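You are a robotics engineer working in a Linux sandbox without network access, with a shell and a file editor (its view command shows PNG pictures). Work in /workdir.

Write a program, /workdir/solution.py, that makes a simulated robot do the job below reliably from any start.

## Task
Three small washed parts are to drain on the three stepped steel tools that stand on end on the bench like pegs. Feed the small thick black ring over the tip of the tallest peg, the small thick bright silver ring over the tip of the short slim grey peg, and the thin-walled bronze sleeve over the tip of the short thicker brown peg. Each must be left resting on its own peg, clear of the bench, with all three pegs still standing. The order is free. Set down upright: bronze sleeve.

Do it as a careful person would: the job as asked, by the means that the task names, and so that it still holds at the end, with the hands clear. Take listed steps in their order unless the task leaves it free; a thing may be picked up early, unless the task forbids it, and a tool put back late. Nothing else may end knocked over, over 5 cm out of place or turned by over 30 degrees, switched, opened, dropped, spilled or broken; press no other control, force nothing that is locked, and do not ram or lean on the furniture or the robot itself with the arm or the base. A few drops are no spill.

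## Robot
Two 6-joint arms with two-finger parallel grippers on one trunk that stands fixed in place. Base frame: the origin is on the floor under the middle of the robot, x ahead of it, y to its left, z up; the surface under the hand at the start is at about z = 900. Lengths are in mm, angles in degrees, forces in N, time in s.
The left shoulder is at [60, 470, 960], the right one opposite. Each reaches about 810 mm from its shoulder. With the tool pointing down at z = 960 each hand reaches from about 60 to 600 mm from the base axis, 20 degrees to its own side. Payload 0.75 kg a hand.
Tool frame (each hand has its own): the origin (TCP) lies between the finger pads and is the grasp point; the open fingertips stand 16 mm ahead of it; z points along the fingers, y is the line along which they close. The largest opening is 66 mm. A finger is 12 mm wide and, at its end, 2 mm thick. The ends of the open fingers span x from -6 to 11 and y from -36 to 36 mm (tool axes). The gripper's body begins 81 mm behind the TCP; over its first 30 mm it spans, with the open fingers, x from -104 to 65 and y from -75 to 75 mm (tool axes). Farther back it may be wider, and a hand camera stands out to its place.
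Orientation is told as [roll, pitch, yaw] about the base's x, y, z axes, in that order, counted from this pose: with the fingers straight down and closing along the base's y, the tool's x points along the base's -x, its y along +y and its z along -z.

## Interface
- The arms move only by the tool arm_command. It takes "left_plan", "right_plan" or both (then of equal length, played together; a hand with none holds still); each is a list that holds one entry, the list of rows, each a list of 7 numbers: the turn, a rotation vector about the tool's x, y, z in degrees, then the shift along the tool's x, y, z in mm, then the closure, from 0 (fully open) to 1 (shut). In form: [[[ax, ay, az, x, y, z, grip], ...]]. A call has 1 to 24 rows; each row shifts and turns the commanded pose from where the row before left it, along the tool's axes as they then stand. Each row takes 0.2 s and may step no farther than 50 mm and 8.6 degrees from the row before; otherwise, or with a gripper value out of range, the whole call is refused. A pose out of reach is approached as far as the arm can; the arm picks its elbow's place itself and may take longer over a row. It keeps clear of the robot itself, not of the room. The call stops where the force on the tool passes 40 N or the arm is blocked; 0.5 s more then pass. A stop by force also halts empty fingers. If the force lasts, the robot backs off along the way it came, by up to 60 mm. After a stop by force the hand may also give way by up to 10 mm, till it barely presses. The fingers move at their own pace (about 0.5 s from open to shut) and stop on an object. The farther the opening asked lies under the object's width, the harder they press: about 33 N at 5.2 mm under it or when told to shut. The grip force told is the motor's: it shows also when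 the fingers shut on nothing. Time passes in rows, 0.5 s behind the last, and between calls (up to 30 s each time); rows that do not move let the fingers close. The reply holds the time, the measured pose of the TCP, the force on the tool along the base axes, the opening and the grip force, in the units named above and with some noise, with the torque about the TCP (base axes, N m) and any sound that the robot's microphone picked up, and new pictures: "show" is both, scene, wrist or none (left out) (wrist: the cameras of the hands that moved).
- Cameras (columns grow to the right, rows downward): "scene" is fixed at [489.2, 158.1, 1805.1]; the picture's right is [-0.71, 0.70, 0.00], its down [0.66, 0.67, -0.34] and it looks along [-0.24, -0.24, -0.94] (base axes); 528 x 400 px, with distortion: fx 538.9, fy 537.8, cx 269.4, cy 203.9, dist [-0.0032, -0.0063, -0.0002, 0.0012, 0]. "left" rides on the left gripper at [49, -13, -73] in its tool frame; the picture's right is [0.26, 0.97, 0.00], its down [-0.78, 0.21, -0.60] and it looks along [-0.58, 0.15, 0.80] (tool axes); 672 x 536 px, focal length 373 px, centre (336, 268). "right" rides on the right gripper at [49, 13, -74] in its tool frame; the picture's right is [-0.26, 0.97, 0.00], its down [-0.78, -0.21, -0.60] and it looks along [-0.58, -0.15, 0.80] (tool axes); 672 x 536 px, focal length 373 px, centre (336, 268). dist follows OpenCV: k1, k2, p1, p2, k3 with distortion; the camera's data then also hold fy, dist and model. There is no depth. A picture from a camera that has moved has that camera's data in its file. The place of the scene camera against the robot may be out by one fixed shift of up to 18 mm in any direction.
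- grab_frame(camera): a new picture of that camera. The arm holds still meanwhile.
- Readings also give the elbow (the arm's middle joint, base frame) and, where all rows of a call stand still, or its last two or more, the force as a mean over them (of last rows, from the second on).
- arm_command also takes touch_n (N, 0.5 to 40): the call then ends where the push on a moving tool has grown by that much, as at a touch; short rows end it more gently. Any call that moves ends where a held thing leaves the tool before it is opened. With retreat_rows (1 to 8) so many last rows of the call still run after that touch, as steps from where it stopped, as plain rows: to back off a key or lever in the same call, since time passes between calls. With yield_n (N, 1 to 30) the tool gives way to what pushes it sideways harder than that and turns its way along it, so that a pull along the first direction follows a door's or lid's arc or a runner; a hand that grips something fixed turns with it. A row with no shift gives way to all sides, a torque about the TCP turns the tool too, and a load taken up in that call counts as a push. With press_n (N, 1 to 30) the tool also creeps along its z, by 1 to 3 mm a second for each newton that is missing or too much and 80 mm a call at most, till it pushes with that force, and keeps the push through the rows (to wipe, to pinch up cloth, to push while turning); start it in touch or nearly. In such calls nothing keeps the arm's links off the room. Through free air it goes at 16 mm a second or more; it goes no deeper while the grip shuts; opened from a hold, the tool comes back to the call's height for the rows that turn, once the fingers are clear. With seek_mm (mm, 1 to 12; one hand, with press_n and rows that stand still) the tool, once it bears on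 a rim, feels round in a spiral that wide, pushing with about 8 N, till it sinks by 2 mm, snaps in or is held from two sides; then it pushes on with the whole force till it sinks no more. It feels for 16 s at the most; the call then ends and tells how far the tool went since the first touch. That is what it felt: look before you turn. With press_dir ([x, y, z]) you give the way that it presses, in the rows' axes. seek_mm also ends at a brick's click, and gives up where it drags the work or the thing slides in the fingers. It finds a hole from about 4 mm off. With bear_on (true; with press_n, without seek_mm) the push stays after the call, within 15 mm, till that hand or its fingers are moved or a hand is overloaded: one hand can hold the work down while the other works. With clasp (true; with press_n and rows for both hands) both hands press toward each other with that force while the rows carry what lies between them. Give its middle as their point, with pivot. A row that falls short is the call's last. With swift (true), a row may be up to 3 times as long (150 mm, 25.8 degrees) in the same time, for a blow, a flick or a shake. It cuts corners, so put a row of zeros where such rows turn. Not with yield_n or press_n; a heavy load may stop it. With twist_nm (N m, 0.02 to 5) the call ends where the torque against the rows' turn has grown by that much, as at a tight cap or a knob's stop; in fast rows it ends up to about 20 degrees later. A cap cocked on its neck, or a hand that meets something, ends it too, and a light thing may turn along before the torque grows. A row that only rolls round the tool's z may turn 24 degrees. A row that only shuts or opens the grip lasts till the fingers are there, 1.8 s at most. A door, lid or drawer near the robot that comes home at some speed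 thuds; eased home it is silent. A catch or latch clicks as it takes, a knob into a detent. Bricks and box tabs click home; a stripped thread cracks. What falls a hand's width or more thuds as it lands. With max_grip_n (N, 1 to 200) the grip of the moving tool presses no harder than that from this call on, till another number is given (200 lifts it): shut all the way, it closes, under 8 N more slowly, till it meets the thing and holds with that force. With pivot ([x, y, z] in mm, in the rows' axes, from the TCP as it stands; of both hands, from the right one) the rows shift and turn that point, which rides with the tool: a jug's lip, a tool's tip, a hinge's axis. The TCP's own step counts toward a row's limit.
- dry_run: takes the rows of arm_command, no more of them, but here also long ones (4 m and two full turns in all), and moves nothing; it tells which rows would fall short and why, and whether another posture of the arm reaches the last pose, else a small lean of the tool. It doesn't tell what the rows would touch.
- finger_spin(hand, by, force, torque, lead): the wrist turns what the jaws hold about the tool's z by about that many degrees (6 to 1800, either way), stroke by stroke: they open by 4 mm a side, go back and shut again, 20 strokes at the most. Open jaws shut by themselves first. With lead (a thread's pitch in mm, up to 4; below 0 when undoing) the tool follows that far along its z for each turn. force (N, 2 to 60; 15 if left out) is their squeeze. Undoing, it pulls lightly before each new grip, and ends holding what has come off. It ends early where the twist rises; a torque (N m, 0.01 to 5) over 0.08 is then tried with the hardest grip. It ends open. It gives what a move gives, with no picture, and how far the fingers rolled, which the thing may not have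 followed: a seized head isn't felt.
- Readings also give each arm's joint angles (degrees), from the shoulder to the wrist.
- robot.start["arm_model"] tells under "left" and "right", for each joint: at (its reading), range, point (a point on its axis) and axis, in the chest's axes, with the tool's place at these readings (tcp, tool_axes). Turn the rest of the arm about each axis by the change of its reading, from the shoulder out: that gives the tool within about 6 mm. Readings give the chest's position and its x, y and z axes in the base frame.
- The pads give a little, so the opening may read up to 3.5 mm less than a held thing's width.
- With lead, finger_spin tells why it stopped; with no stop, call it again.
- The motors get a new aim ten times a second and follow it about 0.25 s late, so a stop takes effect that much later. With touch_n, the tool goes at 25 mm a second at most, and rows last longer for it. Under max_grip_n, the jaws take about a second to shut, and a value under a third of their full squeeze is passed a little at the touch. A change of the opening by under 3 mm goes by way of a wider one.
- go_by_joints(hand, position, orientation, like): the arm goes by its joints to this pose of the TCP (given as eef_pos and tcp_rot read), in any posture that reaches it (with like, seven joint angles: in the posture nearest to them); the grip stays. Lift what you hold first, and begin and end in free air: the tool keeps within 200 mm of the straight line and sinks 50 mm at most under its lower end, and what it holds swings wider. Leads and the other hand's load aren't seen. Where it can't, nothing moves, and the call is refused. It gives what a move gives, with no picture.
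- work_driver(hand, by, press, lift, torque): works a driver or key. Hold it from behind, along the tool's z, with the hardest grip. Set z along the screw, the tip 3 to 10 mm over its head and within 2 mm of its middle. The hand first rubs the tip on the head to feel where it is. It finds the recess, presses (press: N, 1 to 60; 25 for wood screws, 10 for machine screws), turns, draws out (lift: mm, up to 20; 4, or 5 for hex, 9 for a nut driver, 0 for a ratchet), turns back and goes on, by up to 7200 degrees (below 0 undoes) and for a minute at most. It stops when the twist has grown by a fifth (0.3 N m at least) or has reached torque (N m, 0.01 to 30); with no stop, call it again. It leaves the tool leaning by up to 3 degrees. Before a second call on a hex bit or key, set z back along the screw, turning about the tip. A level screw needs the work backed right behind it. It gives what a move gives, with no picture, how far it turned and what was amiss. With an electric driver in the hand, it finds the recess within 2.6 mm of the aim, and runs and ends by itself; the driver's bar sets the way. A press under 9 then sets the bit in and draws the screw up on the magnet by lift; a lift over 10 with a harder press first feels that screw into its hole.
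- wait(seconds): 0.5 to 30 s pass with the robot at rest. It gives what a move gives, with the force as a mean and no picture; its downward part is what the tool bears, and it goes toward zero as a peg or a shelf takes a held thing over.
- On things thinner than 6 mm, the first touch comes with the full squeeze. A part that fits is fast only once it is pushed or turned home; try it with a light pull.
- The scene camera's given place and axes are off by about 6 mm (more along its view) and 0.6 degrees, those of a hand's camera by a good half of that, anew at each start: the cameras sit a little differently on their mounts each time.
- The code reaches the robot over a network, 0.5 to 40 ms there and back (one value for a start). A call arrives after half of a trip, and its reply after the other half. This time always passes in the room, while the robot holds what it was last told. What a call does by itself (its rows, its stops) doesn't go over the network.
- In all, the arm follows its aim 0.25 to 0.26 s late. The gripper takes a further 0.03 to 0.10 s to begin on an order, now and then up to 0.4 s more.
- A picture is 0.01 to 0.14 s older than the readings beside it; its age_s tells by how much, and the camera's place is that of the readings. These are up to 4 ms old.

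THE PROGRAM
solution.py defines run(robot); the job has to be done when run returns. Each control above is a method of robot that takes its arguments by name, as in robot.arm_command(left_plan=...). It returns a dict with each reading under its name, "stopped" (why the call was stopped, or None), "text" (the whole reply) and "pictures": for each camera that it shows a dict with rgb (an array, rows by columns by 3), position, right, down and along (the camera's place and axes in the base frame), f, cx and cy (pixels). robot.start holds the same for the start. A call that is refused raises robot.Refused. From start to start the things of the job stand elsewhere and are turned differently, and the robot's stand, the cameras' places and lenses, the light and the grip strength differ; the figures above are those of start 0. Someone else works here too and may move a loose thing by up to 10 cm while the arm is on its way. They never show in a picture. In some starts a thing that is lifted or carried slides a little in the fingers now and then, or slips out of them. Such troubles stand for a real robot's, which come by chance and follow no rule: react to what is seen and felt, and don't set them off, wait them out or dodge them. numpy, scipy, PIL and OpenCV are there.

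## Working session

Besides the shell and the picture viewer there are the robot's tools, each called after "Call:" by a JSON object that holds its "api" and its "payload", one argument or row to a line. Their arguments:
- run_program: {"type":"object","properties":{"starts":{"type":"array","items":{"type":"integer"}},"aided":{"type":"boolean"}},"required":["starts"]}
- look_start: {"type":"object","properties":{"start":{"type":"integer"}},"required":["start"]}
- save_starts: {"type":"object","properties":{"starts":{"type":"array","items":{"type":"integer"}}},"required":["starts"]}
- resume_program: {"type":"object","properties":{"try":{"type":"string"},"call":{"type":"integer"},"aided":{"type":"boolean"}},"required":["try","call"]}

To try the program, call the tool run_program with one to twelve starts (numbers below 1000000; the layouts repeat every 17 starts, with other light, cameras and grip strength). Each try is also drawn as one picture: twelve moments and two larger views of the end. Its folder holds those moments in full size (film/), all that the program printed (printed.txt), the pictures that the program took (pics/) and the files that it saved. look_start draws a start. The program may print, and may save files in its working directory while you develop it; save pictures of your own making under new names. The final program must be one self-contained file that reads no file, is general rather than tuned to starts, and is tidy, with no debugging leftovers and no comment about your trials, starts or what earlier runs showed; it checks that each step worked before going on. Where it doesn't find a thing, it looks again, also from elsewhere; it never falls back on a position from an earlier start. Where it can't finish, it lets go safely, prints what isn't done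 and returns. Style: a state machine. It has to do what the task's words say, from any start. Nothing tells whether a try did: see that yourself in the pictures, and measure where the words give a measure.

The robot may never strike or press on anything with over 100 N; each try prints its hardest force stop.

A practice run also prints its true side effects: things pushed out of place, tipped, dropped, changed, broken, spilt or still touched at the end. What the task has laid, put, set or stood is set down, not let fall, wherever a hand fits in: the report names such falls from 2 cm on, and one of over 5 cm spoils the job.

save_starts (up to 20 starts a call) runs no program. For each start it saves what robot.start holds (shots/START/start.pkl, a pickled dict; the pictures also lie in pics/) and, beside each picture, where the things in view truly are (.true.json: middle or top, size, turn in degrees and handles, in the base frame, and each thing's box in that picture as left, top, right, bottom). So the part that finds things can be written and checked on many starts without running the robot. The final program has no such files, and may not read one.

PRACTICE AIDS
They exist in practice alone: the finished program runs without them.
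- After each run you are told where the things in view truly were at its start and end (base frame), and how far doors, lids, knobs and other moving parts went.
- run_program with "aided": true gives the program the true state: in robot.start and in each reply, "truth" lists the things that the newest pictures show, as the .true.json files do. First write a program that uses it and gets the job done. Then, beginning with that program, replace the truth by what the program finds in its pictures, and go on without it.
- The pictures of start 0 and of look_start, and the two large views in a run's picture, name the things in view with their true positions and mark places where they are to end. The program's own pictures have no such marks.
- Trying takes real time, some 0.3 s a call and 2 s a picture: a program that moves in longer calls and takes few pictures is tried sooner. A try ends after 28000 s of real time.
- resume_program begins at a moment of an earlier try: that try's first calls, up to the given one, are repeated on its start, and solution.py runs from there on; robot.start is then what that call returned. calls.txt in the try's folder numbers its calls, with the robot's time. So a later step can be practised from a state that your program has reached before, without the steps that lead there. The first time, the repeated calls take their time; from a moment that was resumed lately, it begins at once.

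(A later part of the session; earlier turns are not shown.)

Call:
{"api": "run_program", "payload": {
  "starts": [1,6,7,9,10,11],
  "aided": true
}}

```text
start 1: the program ran to its end; ended at 178 s after 139 calls; force stops 0; side effects: none; picture: runs/009_start1/film.png
truly, at the start (base frame, mm): dark spacer middle [341.0, 176.0, 913.0], turned 133.0 degrees; stepped mandrel middle [497.0, 7.0, 980.0], turned 176.0 degrees; steel spacer middle [302.0, 7.0, 914.0], turned -119.0 degrees; puller collet middle [396.0, 1.0, 945.0], turned -2.0 degrees; bronze bush middle [369.0, -175.0, 922.0], turned 170.0 degrees; bush driver middle [429.0, -103.0, 946.0], turned 123.0 degrees; red shop rag middle [396.0, 521.0, 901.0], its own corners [[298.0, 610.0, 901.0], [307.0, 428.0, 901.0], [492.0, 440.0, 902.0], [480.0, 622.0, 901.0]], 92% lying open; inspection cover middle [400.0, 310.0, 904.0], turned -90.0 degrees; gauge needle middle [652.0, 417.0, 1063.0], turned to -0.0 degrees (shut 0.0, open 270.0); oil seal middle [580.0, 530.0, 926.0], slid to 0.0 (shut 0.0, open 8.0); seal carrier middle [580.0, 530.0, 912.0], turned -90.0 degrees; pliers handle middle [541.0, -213.0, 906.0], turned to -0.0 degrees (shut 0.0, open 14.0); wire brush middle [380.0, 820.0, 920.0], turned -90.0 degrees; gauge lifter middle [680.0, 391.0, 1011.0], slid to -0.0 (shut 0.0, open 20.0); circlip pliers middle [571.0, -231.0, 905.0], turned -90.0 degrees
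truly, at the end (base frame, mm): dark spacer middle [497.0, 7.0, 1023.0], turned 160.0 degrees; stepped mandrel middle [497.0, 7.0, 980.0], turned 176.0 degrees; steel spacer middle [396.0, 1.0, 975.0], turned -120.0 degrees; puller collet middle [396.0, 1.0, 945.0], turned -2.0 degrees; bronze bush middle [429.0, -103.0, 994.0], turned 168.0 degrees; bush driver middle [429.0, -103.0, 946.0], turned 123.0 degrees; inspection cover middle [400.0, 310.0, 904.0], turned -90.0 degrees; bolted input shaft middle [684.0, -585.0, 1112.0], turned to 0.0 degrees (shut 0.0, open 360.0)
truly, parts that move: gauge needle turns from 0 (shut) to 270 (open) degrees: -0 at the start, -0 to -0 on the way, -0 at the end; oil seal slides from 0 (shut) to 8 (open) mm: 0 at the start, 0 to 0 on the way, 0 at the end; pliers handle turns from 0 (shut) to 14 (open) degrees: -0 at the start, -0 to -0 on the way, -0 at the end; gauge lifter slides from 0 (shut) to 20 (open) mm: -0 at the start, -0 to -0 on the way, -0 at the end; bolted input shaft turns from 0 (shut) to 360 (open) degrees: 0 at the start, 0 to 0 on the way, 0 at the end; hosed input shaft turns from 0 (shut) to 360 (open) degrees: -0 at the start, -0 to -0 on the way, -0 at the end
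real 259 cpu 15

start 6: the program ran to its end; ended at 233 s after 168 calls; force stops 0; side effects: none; picture: runs/009_start6/film.png
truly, at the start (base frame, mm): dark spacer middle [329.0, 136.0, 913.0], turned -28.0 degrees; stepped mandrel middle [520.0, 29.0, 980.0], turned -173.0 degrees; steel spacer middle [334.0, 55.0, 914.0], turned 27.0 degrees; puller collet middle [495.0, -66.0, 945.0], turned 75.0 degrees; bronze bush middle [319.0, -72.0, 922.0], turned -168.0 degrees; bush driver middle [487.0, -155.0, 946.0], turned 80.0 degrees; inspection cover middle [400.0, 260.0, 904.0], turned -90.0 degrees; pliers handle middle [541.0, -263.0, 906.0], turned to -0.0 degrees (shut 0.0, open 14.0); soak pan middle [615.0, 185.0, 925.0], turned -90.0 degrees; circlip pliers middle [571.0, -281.0, 905.0], turned -90.0 degrees
truly, at the end (base frame, mm): dark spacer middle [521.0, 28.0, 1023.0], turned 15.0 degrees; stepped mandrel middle [520.0, 29.0, 980.0], turned -173.0 degrees; steel spacer middle [494.0, -66.0, 975.0], turned 38.0 degrees; puller collet middle [495.0, -66.0, 945.0], turned 75.0 degrees; bronze bush middle [487.0, -156.0, 994.0], turned -180.0 degrees; bush driver middle [487.0, -155.0, 946.0], turned 80.0 degrees; red shop rag middle [396.0, 471.0, 901.0], its own corners [[297.0, 560.0, 901.0], [307.0, 378.0, 901.0], [492.0, 390.0, 902.0], [480.0, 572.0, 901.0]], 92% lying open; wire brush middle [380.0, 770.0, 920.0], turned -90.0 degrees; inspection cover middle [400.0, 260.0, 904.0], turned -90.0 degrees
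truly, parts that move: pliers handle turns from 0 (shut) to 14 (open) degrees: -0 at the start, -0 to -0 on the way, -0 at the end; gauge needle turns from 0 (shut) to 270 (open) degrees: -0 at the start, -0 to -0 on the way, -0 at the end; gauge lifter slides from 0 (shut) to 20 (open) mm: -0 at the start, -0 to -0 on the way, -0 at the end; oil seal slides from 0 (shut) to 8 (open) mm: 0 at the start, 0 to 0 on the way, 0 at the end; hosed input shaft turns from 0 (shut) to 360 (open) degrees: -0 at the start, -0 to -0 on the way, -0 at the end
Interrupted in 'lift': stopped in row 1 (right hand): the held thing left the tool; the commanded pose is now the measured one
real 355 cpu 22

start 7: the program ran to its end; ended at 187 s after 145 calls; force stops 0; side effects: none; picture: runs/009_start7/film.png
truly, at the start (base frame, mm): dark spacer middle [265.0, 252.0, 913.0], turned -105.0 degrees; stepped mandrel middle [397.0, 239.0, 980.0], turned -91.0 degrees; steel spacer middle [411.0, 23.0, 914.0], turned -82.0 degrees; puller collet middle [407.0, 97.0, 945.0], turned 106.0 degrees; bronze bush middle [370.0, -253.0, 922.0], turned 70.0 degrees; bush driver middle [298.0, -209.0, 946.0], turned 71.0 degrees; bolted input shaft middle [635.0, -484.0, 1112.0], turned to 0.0 degrees (shut 0.0, open 360.0); inspection cover middle [350.0, 410.0, 904.0], turned -90.0 degrees; pliers handle middle [491.0, -112.0, 906.0], turned to -0.0 degrees (shut 0.0, open 14.0); circlip pliers middle [521.0, -131.0, 905.0], turned -90.0 degrees
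truly, at the end (base frame, mm): dark spacer middle [397.0, 238.0, 1023.0], turned -71.0 degrees; stepped mandrel middle [397.0, 239.0, 980.0], turned -91.0 degrees; steel spacer middle [407.0, 98.0, 975.0], turned -82.0 degrees; puller collet middle [407.0, 97.0, 945.0], turned 106.0 degrees; bronze bush middle [297.0, -209.0, 994.0], turned 15.0 degrees; bush driver middle [298.0, -209.0, 946.0], turned 71.0 degrees; inspection cover middle [350.0, 410.0, 904.0], turned -90.0 degrees; red shop rag middle [346.0, 621.0, 901.0], its own corners [[247.0, 710.0, 901.0], [257.0, 528.0, 901.0], [442.0, 540.0, 902.0], [430.0, 722.0, 901.0]], 92% lying open; bolted input shaft middle [635.0, -484.0, 1112.0], turned to 0.0 degrees (shut 0.0, open 360.0)
truly, parts that move: bolted input shaft turns from 0 (shut) to 360 (open) degrees: 0 at the start, 0 to 0 on the way, 0 at the end; pliers handle turns from 0 (shut) to 14 (open) degrees: -0 at the start, -0 to -0 on the way, -0 at the end; gauge needle turns from 0 (shut) to 270 (open) degrees: -0 at the start, -0 to -0 on the way, -0 at the end; hosed input shaft turns from 0 (shut) to 360 (open) degrees: -0 at the start, -0 to -0 on the way, -0 at the end; gauge lifter slides from 0 (shut) to 20 (open) mm: -0 at the start, -0 to -0 on the way, -0 at the end
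real 257 cpu 14

start 9: the program ran to its end; ended at 224 s after 161 calls; force stops 0; side effects: none; picture: runs/009_start9/film.png
truly, at the start (base frame, mm): dark spacer middle [490.0, 156.0, 913.0], turned 113.0 degrees; stepped mandrel middle [496.0, 38.0, 980.0], turned 8.0 degrees; steel spacer middle [447.0, -88.0, 914.0], turned -156.0 degrees; puller collet middle [581.0, -36.0, 945.0], turned 110.0 degrees; bronze bush middle [457.0, -315.0, 922.0], turned 138.0 degrees; bush driver middle [563.0, -217.0, 946.0], turned -21.0 degrees; red shop rag middle [496.0, 471.0, 901.0], its own corners [[397.0, 560.0, 901.0], [407.0, 378.0, 901.0], [592.0, 390.0, 902.0], [580.0, 572.0, 901.0]], 92% lying open; inspection cover middle [500.0, 260.0, 904.0], turned -90.0 degrees; wire brush middle [480.0, 770.0, 920.0], turned -90.0 degrees; pliers handle middle [641.0, -262.0, 906.0], turned to -0.0 degrees (shut 0.0, open 14.0)
truly, at the end (base frame, mm): dark spacer middle [496.0, 39.0, 1023.0], turned 124.0 degrees; stepped mandrel middle [496.0, 38.0, 980.0], turned 8.0 degrees; steel spacer middle [581.0, -36.0, 975.0], turned -140.0 degrees; puller collet middle [581.0, -36.0, 945.0], turned 110.0 degrees; bronze bush middle [561.0, -217.0, 994.0], turned 144.0 degrees; bush driver middle [563.0, -217.0, 946.0], turned -21.0 degrees; red shop rag middle [496.0, 471.0, 901.0], its own corners [[397.0, 560.0, 901.0], [407.0, 378.0, 901.0], [592.0, 390.0, 902.0], [580.0, 572.0, 901.0]], 92% lying open
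truly, parts that move: pliers handle turns from 0 (shut) to 14 (open) degrees: -0 at the start, -0 to -0 on the way, -0 at the end; gauge lifter slides from 0 (shut) to 20 (open) mm: -0 at the start, -0 to -0 on the way, -0 at the end; oil seal slides from 0 (shut) to 8 (open) mm: 0 at the start, 0 to 0 on the way, 0 at the end; gauge needle turns from 0 (shut) to 270 (open) degrees: -0 at the start, -0 to -0 on the way, -0 at the end; hosed input shaft turns from 0 (shut) to 360 (open) degrees: -0 at the start, -0 to -0 on the way, -0 at the end
real 318 cpu 20

start 10: the program ran to its end; ended at 247 s after 174 calls; force stops 0; side effects: none; picture: runs/009_start10/film.png
truly, at the start (base frame, mm): dark spacer middle [380.0, 93.0, 913.0], turned 2.0 degrees; stepped mandrel middle [430.0, 7.0, 980.0], turned 23.0 degrees; steel spacer middle [351.0, -111.0, 914.0], turned 80.0 degrees; puller collet middle [451.0, -107.0, 945.0], turned 107.0 degrees; bronze bush middle [256.0, -182.0, 922.0], turned -41.0 degrees; bush driver middle [341.0, -187.0, 946.0], turned -24.0 degrees; red shop rag middle [346.0, 571.0, 901.0], its own corners [[247.0, 660.0, 901.0], [257.0, 478.0, 901.0], [442.0, 490.0, 902.0], [430.0, 672.0, 901.0]], 92% lying open; inspection cover middle [350.0, 360.0, 904.0], turned -90.0 degrees; gauge needle middle [602.0, 467.0, 1063.0], turned to -0.0 degrees (shut 0.0, open 270.0); pliers handle middle [491.0, -162.0, 906.0], turned to -0.0 degrees (shut 0.0, open 14.0); oil seal middle [530.0, 580.0, 926.0], slid to 0.0 (shut 0.0, open 8.0); circlip pliers middle [521.0, -181.0, 905.0], turned -90.0 degrees; seal carrier middle [530.0, 580.0, 912.0], turned -90.0 degrees; gauge lifter middle [630.0, 441.0, 1011.0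], slid to -0.0 (shut 0.0, open 20.0); neutral switch middle [589.0, -246.0, 910.0], turned -135.0 degrees; breather middle [592.0, -267.0, 907.0], turned 37.0 degrees
truly, at the end (base frame, mm): dark spacer middle [430.0, 8.0, 1023.0], turned -19.0 degrees; stepped mandrel middle [430.0, 7.0, 980.0], turned 23.0 degrees; steel spacer middle [451.0, -108.0, 975.0], turned 140.0 degrees; puller collet middle [451.0, -107.0, 945.0], turned 107.0 degrees; bronze bush middle [341.0, -188.0, 994.0], turned -35.0 degrees; bush driver middle [341.0, -187.0, 946.0], turned -24.0 degrees; red shop rag middle [346.0, 571.0, 901.0], its own corners [[247.0, 660.0, 901.0], [257.0, 478.0, 901.0], [442.0, 490.0, 902.0], [430.0, 672.0, 901.0]], 92% lying open; inspection cover middle [350.0, 360.0, 904.0], turned -90.0 degrees; bolted input shaft middle [635.0, -534.0, 1112.0], turned to 0.0 degrees (shut 0.0, open 360.0); oil seal middle [530.0, 580.0, 926.0], slid to 0.0 (shut 0.0, open 8.0); seal carrier middle [530.0, 580.0, 912.0], turned -90.0 degrees; gauge lifter middle [630.0, 441.0, 1011.0], slid to -0.0 (shut 0.0, open 20.0)
truly, parts that move: gauge needle turns from 0 (shut) to 270 (open) degrees: -0 at the start, -0 to -0 on the way, -0 at the end; pliers handle turns from 0 (shut) to 14 (open) degrees: -0 at the start, -0 to -0 on the way, -0 at the end; oil seal slides from 0 (shut) to 8 (open) mm: 0 at the start, 0 to 0 on the way, 0 at the end; gauge lifter slides from 0 (shut) to 20 (open) mm: -0 at the start, -0 to -0 on the way, -0 at the end; press ram slides from 0 (shut) to 85 (open) mm: 0 at the start, 0 to 0 on the way, 0 at the end; bolted input shaft turns from 0 (shut) to 360 (open) degrees: 0 at the start, 0 to 0 on the way, 0 at the end; hosed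 input shaft turns from 0 (shut) to 360 (open) degrees: -0 at the start, -0 to -0 on the way, -0 at the end
Interrupted in 'carry': stopped in row 24 (right hand): the held thing left the tool; the commanded pose is now the measured one
real 363 cpu 29

start 11: the program ran to its end; ended at 271 s after 186 calls; force stops 0; side effects: none; picture: runs/009_start11/film.png
truly, at the start (base frame, mm): dark spacer middle [480.0, 252.0, 913.0], turned -175.0 degrees; stepped mandrel middle [438.0, 97.0, 980.0], turned -114.0 degrees; steel spacer middle [306.0, 38.0, 914.0], turned -144.0 degrees; puller collet middle [505.0, 32.0, 945.0], turned -111.0 degrees; bronze bush middle [329.0, -150.0, 922.0], turned -114.0 degrees; bush driver middle [394.0, -262.0, 946.0], turned 115.0 degrees; inspection cover middle [400.0, 360.0, 904.0], turned -90.0 degrees; pliers handle middle [541.0, -163.0, 906.0], turned to -0.0 degrees (shut 0.0, open 14.0); circlip pliers middle [571.0, -181.0, 905.0], turned -90.0 degrees
truly, at the end (base frame, mm): dark spacer middle [437.0, 97.0, 1023.0], turned 166.0 degrees; stepped mandrel middle [438.0, 97.0, 980.0], turned -114.0 degrees; steel spacer middle [505.0, 31.0, 975.0], turned -134.0 degrees; puller collet middle [505.0, 32.0, 945.0], turned -111.0 degrees; bronze bush middle [394.0, -262.0, 994.0], turned -127.0 degrees; bush driver middle [394.0, -262.0, 946.0], turned 115.0 degrees; red shop rag middle [396.0, 571.0, 901.0], its own corners [[298.0, 660.0, 901.0], [307.0, 478.0, 901.0], [492.0, 490.0, 902.0], [480.0, 672.0, 901.0]], 92% lying open; inspection cover middle [400.0, 360.0, 904.0], turned -90.0 degrees; oil seal middle [580.0, 580.0, 926.0], slid to 0.0 (shut 0.0, open 8.0); bolted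 input shaft middle [684.0, -535.0, 1112.0], turned to 0.0 degrees (shut 0.0, open 360.0)
truly, parts that move: pliers handle turns from 0 (shut) to 14 (open) degrees: -0 at the start, -0 to -0 on the way, -0 at the end; oil seal slides from 0 (shut) to 8 (open) mm: 0 at the start, 0 to 0 on the way, 0 at the end; bolted input shaft turns from 0 (shut) to 360 (open) degrees: 0 at the start, 0 to 0 on the way, 0 at the end; gauge lifter slides from 0 (shut) to 20 (open) mm: -0 at the start, -0 to -0 on the way, -0 at the end; hosed input shaft turns from 0 (shut) to 360 (open) degrees: -0 at the start, -0 to -0 on the way, -0 at the end
Interrupted in 'lift': stopped in row 1 (right hand): the held thing left the tool; the commanded pose is now the measured one
Interrupted in 'carry': stopped in row 9 (right hand): the held thing left the tool; the commanded pose is now the measured one
real 385 cpu 24
```

```bash
cd /workdir/dev; ./rep.sh 009
```

```text
== 009_start1
MISS(silver 0.65 558 0.37)@11 adopt(bronze 0.88 366,-176 )@13 adopt(brown 0.68 428,-104 )@13 adopt(tall 0.69 495,4 )@15 
  15 bronze sleeve right 0.0 28 True [entry 0.5 on 0.8 end -20.7 pegtilt 0 held 0.77] 
  53 silver ring left 0.0 28 True [entry 0.6 on 0.6 end -29.9 pegtilt 0 held 0.8] 
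  92 black ring left 2.4 44 True [entry 1.5 on 2.3 end -49.1 pegtilt 0 held 0.77] survey@133
== 009_start10

  13 bronze sleeve right 0.0 28 True [entry 0.7 on 1.2 end -20.1 pegtilt 0 held 0.69] 
  54 black ring left 0.5 36 True MISS(black 1.0 150 0.21)@59 survey@59 adopt(black 0.78 438,168 )@61 
  64 black ring left 1.5 36 True [entry -1.0 on 1.6 end -49.6 pegtilt 0 held 0.7] 
  106 silver ring right 3.4 28 True REPLY(stopped in row 24 (right hand): the held thing left the tool; the commanded pose is now th) recover@125 survey@126 adopt(silver 0.76 316,-9 )@128 
  128 silver ring right 1.0 28 True [entry 0.7 on 1.0 end -29.1 pegtilt 0 held 0.79] survey@169
== 009_start11

  15 black ring left 0.0 28 True [entry 1.2 on 1.2 end -50.0 pegtilt 0 held 0.77] 
  60 bronze sleeve right 0.0 28 True [entry 0.9 on 1.1 end -19.9 pegtilt 0 held 0.66] 
  101 silver ring right 3.0 44 True REPLY(stopped in row 1 (right hand): the held thing left the tool; the commanded pose is now the) recover@115 survey@116 adopt(silver 0.83 306,25 )@118 
  123 silver ring right 4.1 44 True REPLY(stopped in row 9 (right hand): the held thing left the tool; the commanded pose is now the) recover@139 survey@140 adopt(silver 0.78 333,1 )@142 
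  142 silver ring right 5.1 44 True [entry 1.4 on 1.7 end -28.8 pegtilt 1 held 0.71] survey@177
== 009_start6

  8 bronze sleeve right 0.0 28 True [entry 0.8 on 1.1 end -20.5 pegtilt 0 held 0.65] 
  46 black ring left 2.7 44 True back_off@68 [entry 5.9 on 5.9 end -39.6 pegtilt 0 held 0.63] 
  108 silver ring right 3.6 24 True REPLY(stopped in row 1 (right hand): the held thing left the tool; the commanded pose is now the) recover@122 survey@123 adopt(silver 0.83 341,51 )@125 
  130 silver ring right 4.6 24 True [entry -1.0 on 1.2 end -29.2 pegtilt 0 held 0.8] survey@165
== 009_start7

  11 black ring left 0.5 24 True [entry 0.1 on 1.4 end -50.0 pegtilt 0 held 0.72] 
  59 bronze sleeve right 1.0 28 True [entry 0.4 on 0.9 end -20.9 pegtilt 0 held 0.74] 
  101 silver ring right 1.9 40 True [entry -1.0 on 1.2 end -30.4 pegtilt 0 held 0.74] survey@137
== 009_start9

  15 bronze sleeve right 0.0 28 True MISS(bronze 0.92 159 0.12)@19 survey@19 adopt(bronze 0.87 530,-330 )@21 
  26 bronze sleeve right 1.0 28 True [entry 0.2 on 1.0 end -20.1 pegtilt 0 held 0.74] 
  63 black ring left 1.4 40 True [entry 1.0 on 1.2 end -49.4 pegtilt 0 held 0.75] 
  105 silver ring right 2.7 44 True [entry 0.4 on 1.9 end -26.4 pegtilt 1 held 0.65] survey@155
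```

```bash
cd /workdir/dev && wc -l p*.py dbg.py && cat p0_head.py p1_shape.py p2_vision.py
```

```text
   55 p0_head.py
  133 p1_shape.py
  242 p2_vision.py
  162 p3_arm.py
   96 p4_atlas.py
  158 p5_plan.py
  508 p6_job.py
   26 dbg.py
 1380 total
"""Feed two rings and a sleeve over three pegs that stand on a bench."""
import itertools
from dataclasses import dataclass, field

import cv2
import numpy as np
from scipy.spatial.transform import Rotation

BENCH = 900.0
UP = np.array([0.0, 0.0, 1.0])


def unit(v):
    return v / np.linalg.norm(v, axis=-1, keepdims=True)


def across(direction):
    """Two unit vectors square to a direction, as rows."""
    return np.linalg.svd(direction[None])[2][1:]


def turn(rotvec):
    """Rotation matrix of a rotation vector in radians."""
    return cv2.Rodrigues(np.asarray(rotvec, float))[0]


def rot_y(degrees):
    return turn([0, np.radians(degrees), 0])


def rot_z(degrees):
    return turn([0, 0, np.radians(degrees)])


def heading(azimuth):
    return rot_z(azimuth)[:, 0]


def level_distance(a, b):
    return float(np.hypot(*(a - b)[:2]))


def angle_between(a, b):
    return float(np.degrees(np.arccos(np.clip(a @ b, -1, 1))))


def swing(a, b):
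    """The smallest rotation that takes direction a to direction b."""
    axis = np.cross(a, b)
    return turn(axis / (np.linalg.norm(axis) + 1e-12) * np.radians(angle_between(a, b)))



def by_cost(option):
    return option[0]

# ------------------------------------------------------------------ shapes

BEVEL = 0.8


@dataclass(frozen=True)
class Shape:
    """A turned thing."""
    steps: tuple        # (radius, height of the step's top), from the foot up
    bore: float = 0.0   # radius
    slope: float = 0.0  # of its axis when it lies on its side

    @property
    def height(self):
        return self.steps[-1][1]

    @property
    def radius(self):
        return max(r for r, _ in self.steps)

    @property
    def cylinders(self):
        """Rows of (radius, low, high): each step's flank, then each step within its bevels."""
        radius, high = np.array(self.steps).T
        plain = np.column_stack([radius, np.r_[0, high[:-1]], high])
        return np.vstack([plain + [0, BEVEL, -BEVEL], plain - [BEVEL, 0, 0]])


SHAPES = {
    "black ring": Shape(((22.45, 27.3),), 14.7),
    "silver ring": Shape(((21.9, 28.4),), 13.8),
    "bronze sleeve": Shape(((18.9, 45.3),), 14.8),
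    "tall peg": Shape(((5.4, 19.9), (11.4, 33.9), (12.65, 96.2), (18.9, 110.0), (12.65, 160.3)), 0, 0.1),
    "grey peg": Shape(((7.0, 13.8), (11.9, 30.8), (18.9, 60.9), (11.85, 91.3))),
    "brown peg": Shape(((16.4, 30.2), (23.45, 50.0), (16.35, 71.9), (11.8, 93.4))),
}
PEG_OF = {"black ring": "tall peg", "silver ring": "grey peg", "bronze sleeve": "brown peg"}
SHADE = {"black ring": -1, "silver ring": 1}  # darker or brighter than the bench


@dataclass
class Body:
    """A shape in space: the middle of its foot and its axis."""
    shape: Shape
    foot: np.ndarray
    axis: np.ndarray = field(default_factory=UP.copy)

    def at(self, height):
        return self.foot + height * self.axis

    @property
    def top(self):
        return self.at(self.shape.height)

    @property
    def middle(self):
        return self.at(self.shape.height / 2)

    @property
    def upright(self):
        return self.axis[2] > 0.7

    def moved(self, rotation, shift):
        return Body(self.shape, rotation @ self.foot + shift, rotation @ self.axis)

    def shifted(self, shift):
        return Body(self.shape, self.foot + shift, self.axis)

    def flipped(self):
        return Body(self.shape, self.top, -self.axis)

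    def hides(self, points, eye, grow=0.0):
        """Which points the body, grown by a margin, hides from the eye."""
        start, ray = points - self.foot, eye - points
        z, dz = start @ self.axis, ray @ self.axis
        dz = np.where(np.abs(dz) < 1e-6, 1e-6, dz)
        start, ray = start - np.outer(z, self.axis), ray - np.outer(dz, self.axis)
        a, b, c = (ray * ray).sum(1) + 1e-9, (start * ray).sum(1), (start * start).sum(1)
        radius, low, high = self.shape.cylinders.T[..., None]
        t = np.clip([(low - grow - z) / dz, (high + grow - z) / dz], 0, 1)
        near = np.clip(-b / a, t.min(0), t.max(0))
        hit = (t[0] != t[1]) & ((a * near + 2 * b) * near + c < (radius + grow) ** 2)
        if self.shape.bore:
            bore = self.shape.bore + self.shape.radius - radius
            hit &= ((a * t + 2 * b) * t + c).max(0) > (bore - grow) ** 2
        return hit.any(0)

    def outline(self, eye, spacing):
        """The edges that show from the eye: points, tangents, and half widths of the bevels."""
        toward = eye - self.foot
        toward = toward - (toward @ self.axis) * self.axis + 1e-6
        distance = np.linalg.norm(toward)
        frame = np.array([toward / distance, np.cross(self.axis, toward / distance), self.axis])
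        rows, low = [], 0.0
        for radius, high in self.shape.steps:
            walls = [(radius, -BEVEL)] + ([(self.shape.bore, BEVEL)] if self.shape.bore else [])
            for (r, dr), (z, dz) in itertools.product(walls, [(low, BEVEL), (high, -BEVEL)]):
                a = np.linspace(-np.pi, np.pi, max(6, int(2 * np.pi * r / spacing)), endpoint=False)
                out = np.column_stack([np.cos(a), np.sin(a), 0 * a])
                rows.append(np.stack([r * out + (z + dz) * UP, (r + dr) * out + z * UP,
                                      out[:, [1, 0, 2]] * [-1, 1, 0]], 1))
            if distance > radius + 1:
                sight = unit(eye - self.at(high)) @ self.axis
                count = max(1, round((high - low) * np.sqrt(1 - sight ** 2) / spacing))
                rise = np.outer(np.linspace(low + BEVEL, high - BEVEL, 2 * count + 1)[1::2], UP)
                x = radius ** 2 / distance
                for y in np.sqrt(radius ** 2 - x ** 2) * np.array([1, -1]):
                    rows.append(np.stack([rise + [x, y, 0], rise + [x, y, 0], 0 * rise + UP], 1))
            low = high
        rows = np.vstack(rows) @ frame
        ends = rows[:, :2] + self.foot
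        shown = ~self.hides(ends.reshape(-1, 3), eye, -0.02).reshape(-1, 2, 1)
        ends = np.where(shown, ends, ends[:, ::-1])
        keep = shown.any((1, 2))
        return ends[keep].mean(1), rows[keep, 2], (ends[keep, 1] - ends[keep, 0]) / 2



def settled(body):
    """The body brought to rest on the bench, on end or on its side, its top over the same point."""
    shape = body.shape
    axis = UP if body.upright else unit(np.r_[unit(body.axis[:2]), shape.slope])
    radius, low, _ = shape.cylinders.T
    height = (radius * np.hypot(*axis[:2]) - low * axis[2]).max()
    return Body(shape, np.r_[(body.top - shape.height * axis)[:2], BENCH + height], axis)


def postures(shape, fallen):
    """The ways in which a shape may rest on the bench."""
    azimuths = range(0, 180, 15) if shape.bore else range(0, 360, 9)
    axes = [UP] + [heading(azimuth) for azimuth in azimuths if fallen]
    return [settled(Body(shape, np.zeros(3), axis)) for axis in axes]

# ------------------------------------------------------------------ vision

# Corners of a finger in the tool frame, with y counted outward from its pad.
FINGER = np.array([(1, 0, 16), (9.5, 0, 16), (9.5, 2, 16), (-6, 0, 0), (-27, 8, -50),
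                   (-30, 10, -62), (25, 18, -46), (25, 8, -46), (20, 25, -55), (-30, 28, -62)])
SIGHT = 560.0  # a hand camera tells the things apart up to this distance


class View:
    """A picture, its camera, and where the fingers cover it."""

    def __init__(self, picture, zoom=1):
        self.rgb = cv2.resize(np.asarray(picture["rgb"], np.uint8), None, fx=zoom, fy=zoom,
                              interpolation=cv2.INTER_CUBIC)
        self.eye = np.array(picture["position"], float)
        u, _, vt = np.linalg.svd([picture["right"], picture["down"], picture["along"]])
        self.axes = u @ vt
        self.focal = zoom * np.array([picture["f"], picture.get("fy", picture["f"])])
        self.centre = zoom * np.array([picture["cx"], picture["cy"]]) - 0.5
        self.dist = picture.get("dist")
        self.size = np.array(self.rgb.shape[1::-1])
        self.free = np.ones(self.rgb.shape[:2], np.uint8)
        self.free[:3] = self.free[-3:] = self.free[:, :3] = self.free[:, -3:] = 0
        tone = 100 * np.log(self.rgb.astype(np.float32) + 30)
        mix = np.float32([[0.33, 0.34, 0.33], [0.35, 0, -0.35], [0.17, -0.34, 0.17]])
        self.tone = cv2.GaussianBlur(cv2.transform(tone, mix), (0, 0), 0.6)
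        self._grain = {}

    def project(self, points):
        local = (points - self.eye) @ self.axes.T
        xy = local[..., :2] / np.maximum(local[..., 2:], 1.0)
        if self.dist is not None:
            k1, k2, p1, p2, k3 = self.dist
            x, y = np.moveaxis(np.clip(xy, -0.9, 0.9), -1, 0)
            r2 = x * x + y * y
            gain = 1 + r2 * (k1 + r2 * (k2 + r2 * k3)) + 2 * (p1 * y + p2 * x)
            xy = np.stack([x * gain + p2 * r2, y * gain + p1 * r2], -1)
        return xy * self.focal + self.centre

    def pixel_size(self, point):
        """Millimetres to a pixel at this point."""
        return max((point - self.eye) @ self.axes[2], 30.0) / self.focal[0]

    def index(self, pixels):
        xy = np.clip(pixels + 0.5, 0, self.size - 1).astype(np.int32)
        return xy[..., 1], xy[..., 0]

    def shows(self, points):
        return self.free[self.index(self.project(points))] > 0

    def cover(self, corners, margin):
        hull = cv2.convexHull(np.clip(self.project(corners), -9000, 9000).astype(np.int32))
        cv2.fillConvexPoly(self.free, hull, 0)
        cv2.polylines(self.free, [hull], True, 0, 2 * margin)

    def grain(self, blur):
        """The direction of the edges as a field of doubled angles, in complex numbers."""
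        if blur not in self._grain:
            tone = cv2.GaussianBlur(self.tone, (0, 0), 0.6 * blur)
            tone = tone - 0.8 * cv2.GaussianBlur(self.tone, (0, 0), 2.5 * blur)
            gx = cv2.Sobel(tone, cv2.CV_32F, 1, 0, scale=blur / 8)
            gy = cv2.Sobel(tone, cv2.CV_32F, 0, 1, scale=blur / 8)
            xx, yy, xy = (np.einsum("ijk,ijk->ij", a, b) for a, b in ((gx, gx), (gy, gy), (gx, gy)))
            doubled = np.dstack([xx - yy, 2 * xy]) * (self.free / (xx + yy + 1.5))[..., None]
            self._grain[blur] = cv2.GaussianBlur(doubled, (0, 0), 0.6 * blur).view(np.complex64)[..., 0]
        return self._grain[blur]

    def edges_of(self, body, spacing, blockers=()):
        """A body's unhidden outline points, their normals and half widths in the picture."""
        points, tangents, bevels = body.outline(self.eye, spacing)
        keep = np.ones(len(points), bool)
        for other, margin in blockers:
            keep &= ~other.hides(points, self.eye, margin)
        pixels = self.project(points)
        normals = unit((self.project(points + 0.1 * tangents) - pixels)[:, ::-1] * [1, -1] + 1e-9)
        band = np.abs(((self.project(points + bevels) - pixels) * normals).sum(1))
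        return points[keep], normals[keep], band[keep], len(points)

    def share_shown(self, body, blockers=()):
        points, _, _, total = self.edges_of(body, 5.0, blockers)
        return self.shows(points).sum() / total

    def brightness(self, ring):
        """Log ratio of a ring's top face to what lies around it; 0 where the view can't tell."""
        if not 12 < angle_between(unit(self.eye - ring.top), ring.axis) < 62:
            return 0.0
        a = np.linspace(0, 2 * np.pi, 48)
        circle = np.column_stack([np.cos(a), np.sin(a)]) @ across(ring.axis)
        levels = []
        for points in (ring.top + circle * (ring.shape.radius + ring.shape.bore) / 2, ring.foot + 55 * circle):
            points = points[self.shows(points)]
            if len(points) < 16:
                return 0.0
            levels.append(np.median(self.rgb[self.index(self.project(points))].mean(1)) + 1)
        return float(np.log(levels[0] / levels[1]))

    def warmth(self, body):
        """How much redder than blue a body is, as a log ratio against the whole picture."""
        inside = body.middle + 5.0 * np.array(list(itertools.product(range(-2, 3), repeat=3)))
        red_over_blue = self.tone[..., 1] / 35
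        return float(np.median(red_over_blue[self.index(self.project(inside))]) - np.median(red_over_blue))

    def edge_offsets(self, pixels, normals, reach):
        """For each pixel the offset along its normal to the best edge nearby, and its clarity."""
        half = int(2.5 * reach) + 3
        steps = np.arange(-half, half + 1)
        line = pixels[:, None] + steps[:, None] * normals[:, None]
        sideways = (normals[:, ::-1] * [1, -1])[:, None]
        profile = sum(cv2.remap(self.tone, (line + k * sideways).astype(np.float32), None,
                                cv2.INTER_LINEAR, borderMode=cv2.BORDER_REPLICATE)
                      for k in (-2.4, -1.2, 0, 1.2, 2.4)) / 5
        slope = (profile[:, 2:] - profile[:, :-2]) / 2
        power = np.linalg.norm(slope, axis=2)
        before, here, after = power[:, :-2], power[:, 1:-1], power[:, 2:]
        peak = (here >= before) & (here > after)
        offset = steps[2:-2] + np.clip((after - before) / (4 * here - 2 * (before + after) + 1e-6), -0.5, 0.5)
        clarity = peak * here ** 2 / (here ** 2 + 1.5)
        best = np.argmax(clarity * here ** 0.25 * np.exp(-0.5 * (offset / reach) ** 2), axis=1)
        rows = np.arange(len(pixels))
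        return offset[rows, best], clarity[rows, best]


class HandView(View):
    """The picture of an arm's last reading."""

    def __init__(self, arm):
        super().__init__(arm.reading["pictures"][arm.name])
        self.arm = arm
        self.read = self.pose = arm.pose
        for side in (1, -1):
            self.cover(self.pose.to_base((FINGER + [0, arm.opening / 2, 0]) * [1, side, 1]), 12)

    def stand_at(self, pose):
        """Put the camera where it is when the tool has this pose."""
        rotation = pose.axes @ self.pose.axes.T
        self.eye = rotation @ (self.eye - self.pose.place) + pose.place
        self.axes = self.axes @ rotation.T
        self.pose = pose


@dataclass
class Fit:
    body: Body
    score: float = 0.0         # how well the outline lies on and runs along edges, up to 1
    shown: float = 0.0         # share of the outline that is in view
    spread: np.ndarray = None  # covariance of the body's top and axis


def fit_body(view, guess, blockers=(), slack=15.0, tilt=3.0, reach=5.0):
    """Draw a body onto the picture's edges; slack (mm) and tilt (degrees) rate the guess."""
    height = guess.shape.height
    pixel = view.pixel_size(guess.top)
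    hinges = across(guess.axis)
    prior = np.diag(1 / np.array([slack] * 3 + [np.radians(tilt)] * 2) ** 2)
    change, body = np.zeros(5), guess
    for width in np.repeat(np.geomspace(reach, 1.2, 5), 2):
        points, normals, band, total = view.edges_of(body, max(3 * pixel, 1.2), blockers)
        shown = view.shows(points)
        if shown.sum() < 15:
            return Fit(guess)
        points, normals, band = points[shown], normals[shown], band[shown]
        pixels = view.project(points)
        offset, clarity = view.edge_offsets(pixels, normals, max(width, 0.5 / pixel))
        by_shift = np.stack([((view.project(points + 0.1 * e) - pixels) * normals).sum(1) * 10
                             for e in np.eye(3)], 1)
        jacobian = np.hstack([by_shift, np.cross(points - body.top, by_shift) @ hinges.T])
        offset -= np.clip(offset, -band, band)
        agree = clarity / (1 + (offset / (0.7 * width)) ** 2)
        weighted = jacobian.T * (agree / (4 * width ** 2 + 8 * band ** 2))
        information = weighted @ jacobian + prior
        change += np.linalg.solve(information, weighted @ offset - prior @ change)
        axis = turn(change[3:] @ hinges) @ guess.axis
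        body = Body(guess.shape, guess.top + change[:3] - height * axis, axis)
    to_axis = np.eye(6, 5)
    to_axis[3:, 3:] = np.cross(hinges, body.axis).T
    # Every direction of the outline counts alike, so that parallel lines can't pass for a body.
    doubled = (normals[:, 0] - 1j * normals[:, 1]) ** 2
    support = (agree + (view.grain(1.0)[view.index(pixels)] * doubled).real) / 2
    alike = np.exp(4 * (np.outer(doubled, doubled.conj()).real - 1)).mean(1)
    return Fit(body, float(np.average(support, weights=1 / (alike + 0.03))), len(points) / total,
               to_axis @ np.linalg.inv(information) @ to_axis.T)


def match(view, body, shifts, blur, blockers=()):
    """How well the body's outline runs along the picture's edges at each of these shifts."""
    points, normals, _, total = view.edges_of(body, 4.5, blockers)
    if not len(points):
        return np.zeros(len(shifts))
    index = view.index(view.project(points + shifts[:, None]))
    doubled = (normals[:, 0] - 1j * normals[:, 1]) ** 2
    shown = np.maximum(view.free[index].sum(1), 0.3 * total)
    return (view.grain(blur)[index] @ doubled).real / np.sqrt(shown * total)


def peaks(places, scores, apart, count):
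    """Indices of the best scores whose places lie apart."""
    scores, found = scores.copy(), []
    while len(found) < count and scores.max() > 0.05:
        found.append(int(scores.argmax()))
        scores[np.linalg.norm(places - places[found[-1]], axis=1) < apart] = 0
    return found


def locate(view, guess, radius, blockers=(), tilt=3.0):
    """Find a body within a radius (mm) of where it is guessed to be."""
    sight = unit(guess.middle - view.eye)
    frame = np.vstack([across(sight), sight])
    pixel = view.pixel_size(guess.middle)
    step = max(1.2, 2 * pixel)
    flat, deep = (np.arange(-(radius // s), radius // s + 1) * s for s in (step, 6 * step))
    shifts = np.array(list(itertools.product(flat, flat, deep)))
    shifts = shifts[np.hypot(shifts[:, 0], shifts[:, 1]) <= radius]
    scores = match(view, guess, shifts @ frame, 2.5 if pixel < 0.45 else 1.5, blockers)
    starts = [np.zeros(3)] + [shifts[i] @ frame for i in peaks(shifts * [1, 1, 0.3], scores, 3 * step, 4)]
    fits = [fit_body(view, guess.shifted(s), blockers, radius, tilt) for s in starts]
    return max(fits, key=lambda f: f.score * f.shown ** 0.25)


def sweep(view, models, blockers=()):
    """Fits of a thing, in any of these postures, at its likeliest places anywhere on the bench."""
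    places, scores, bodies = [], [], []
    grid = np.array(list(itertools.product(np.arange(-30, 31, 3), repeat=2)))
    tiles = itertools.product(*(range(30, size + 30, 63) for size in view.size))
    for tile, model in itertools.product(tiles, models):
        pixels = grid + tile
        rays = np.column_stack([(pixels - view.centre) / view.focal, np.ones(len(grid))]) @ view.axes
        middles = view.eye + rays * (model.middle[2] - view.eye[2]) / np.minimum(rays[:, 2:], -1e-3)
        middles = middles[(view.free[view.index(pixels)] > 0) & (np.abs(middles[:, 0] - 440) < 320)
                          & (np.linalg.norm(middles - view.eye, axis=1) < SIGHT)]
        if len(middles):
            centre = middles.mean(0)
            places.append(middles)
            scores.append(match(view, model.shifted(centre - model.middle), middles - centre, 2.0))
            bodies += [model] * len(middles)
    if not places:
        return []
    places, scores = np.vstack(places), np.concatenate(scores)
    for other, _ in blockers:
        scores[np.linalg.norm((places - other.middle)[:, :2], axis=1) < 20] = 0
    return [fit_body(view, bodies[i].shifted(places[i] - bodies[i].middle), blockers, 25.0, 5.0)
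            for i in peaks(places, scores, 12.0, 5 + len(models) // 4)]
```

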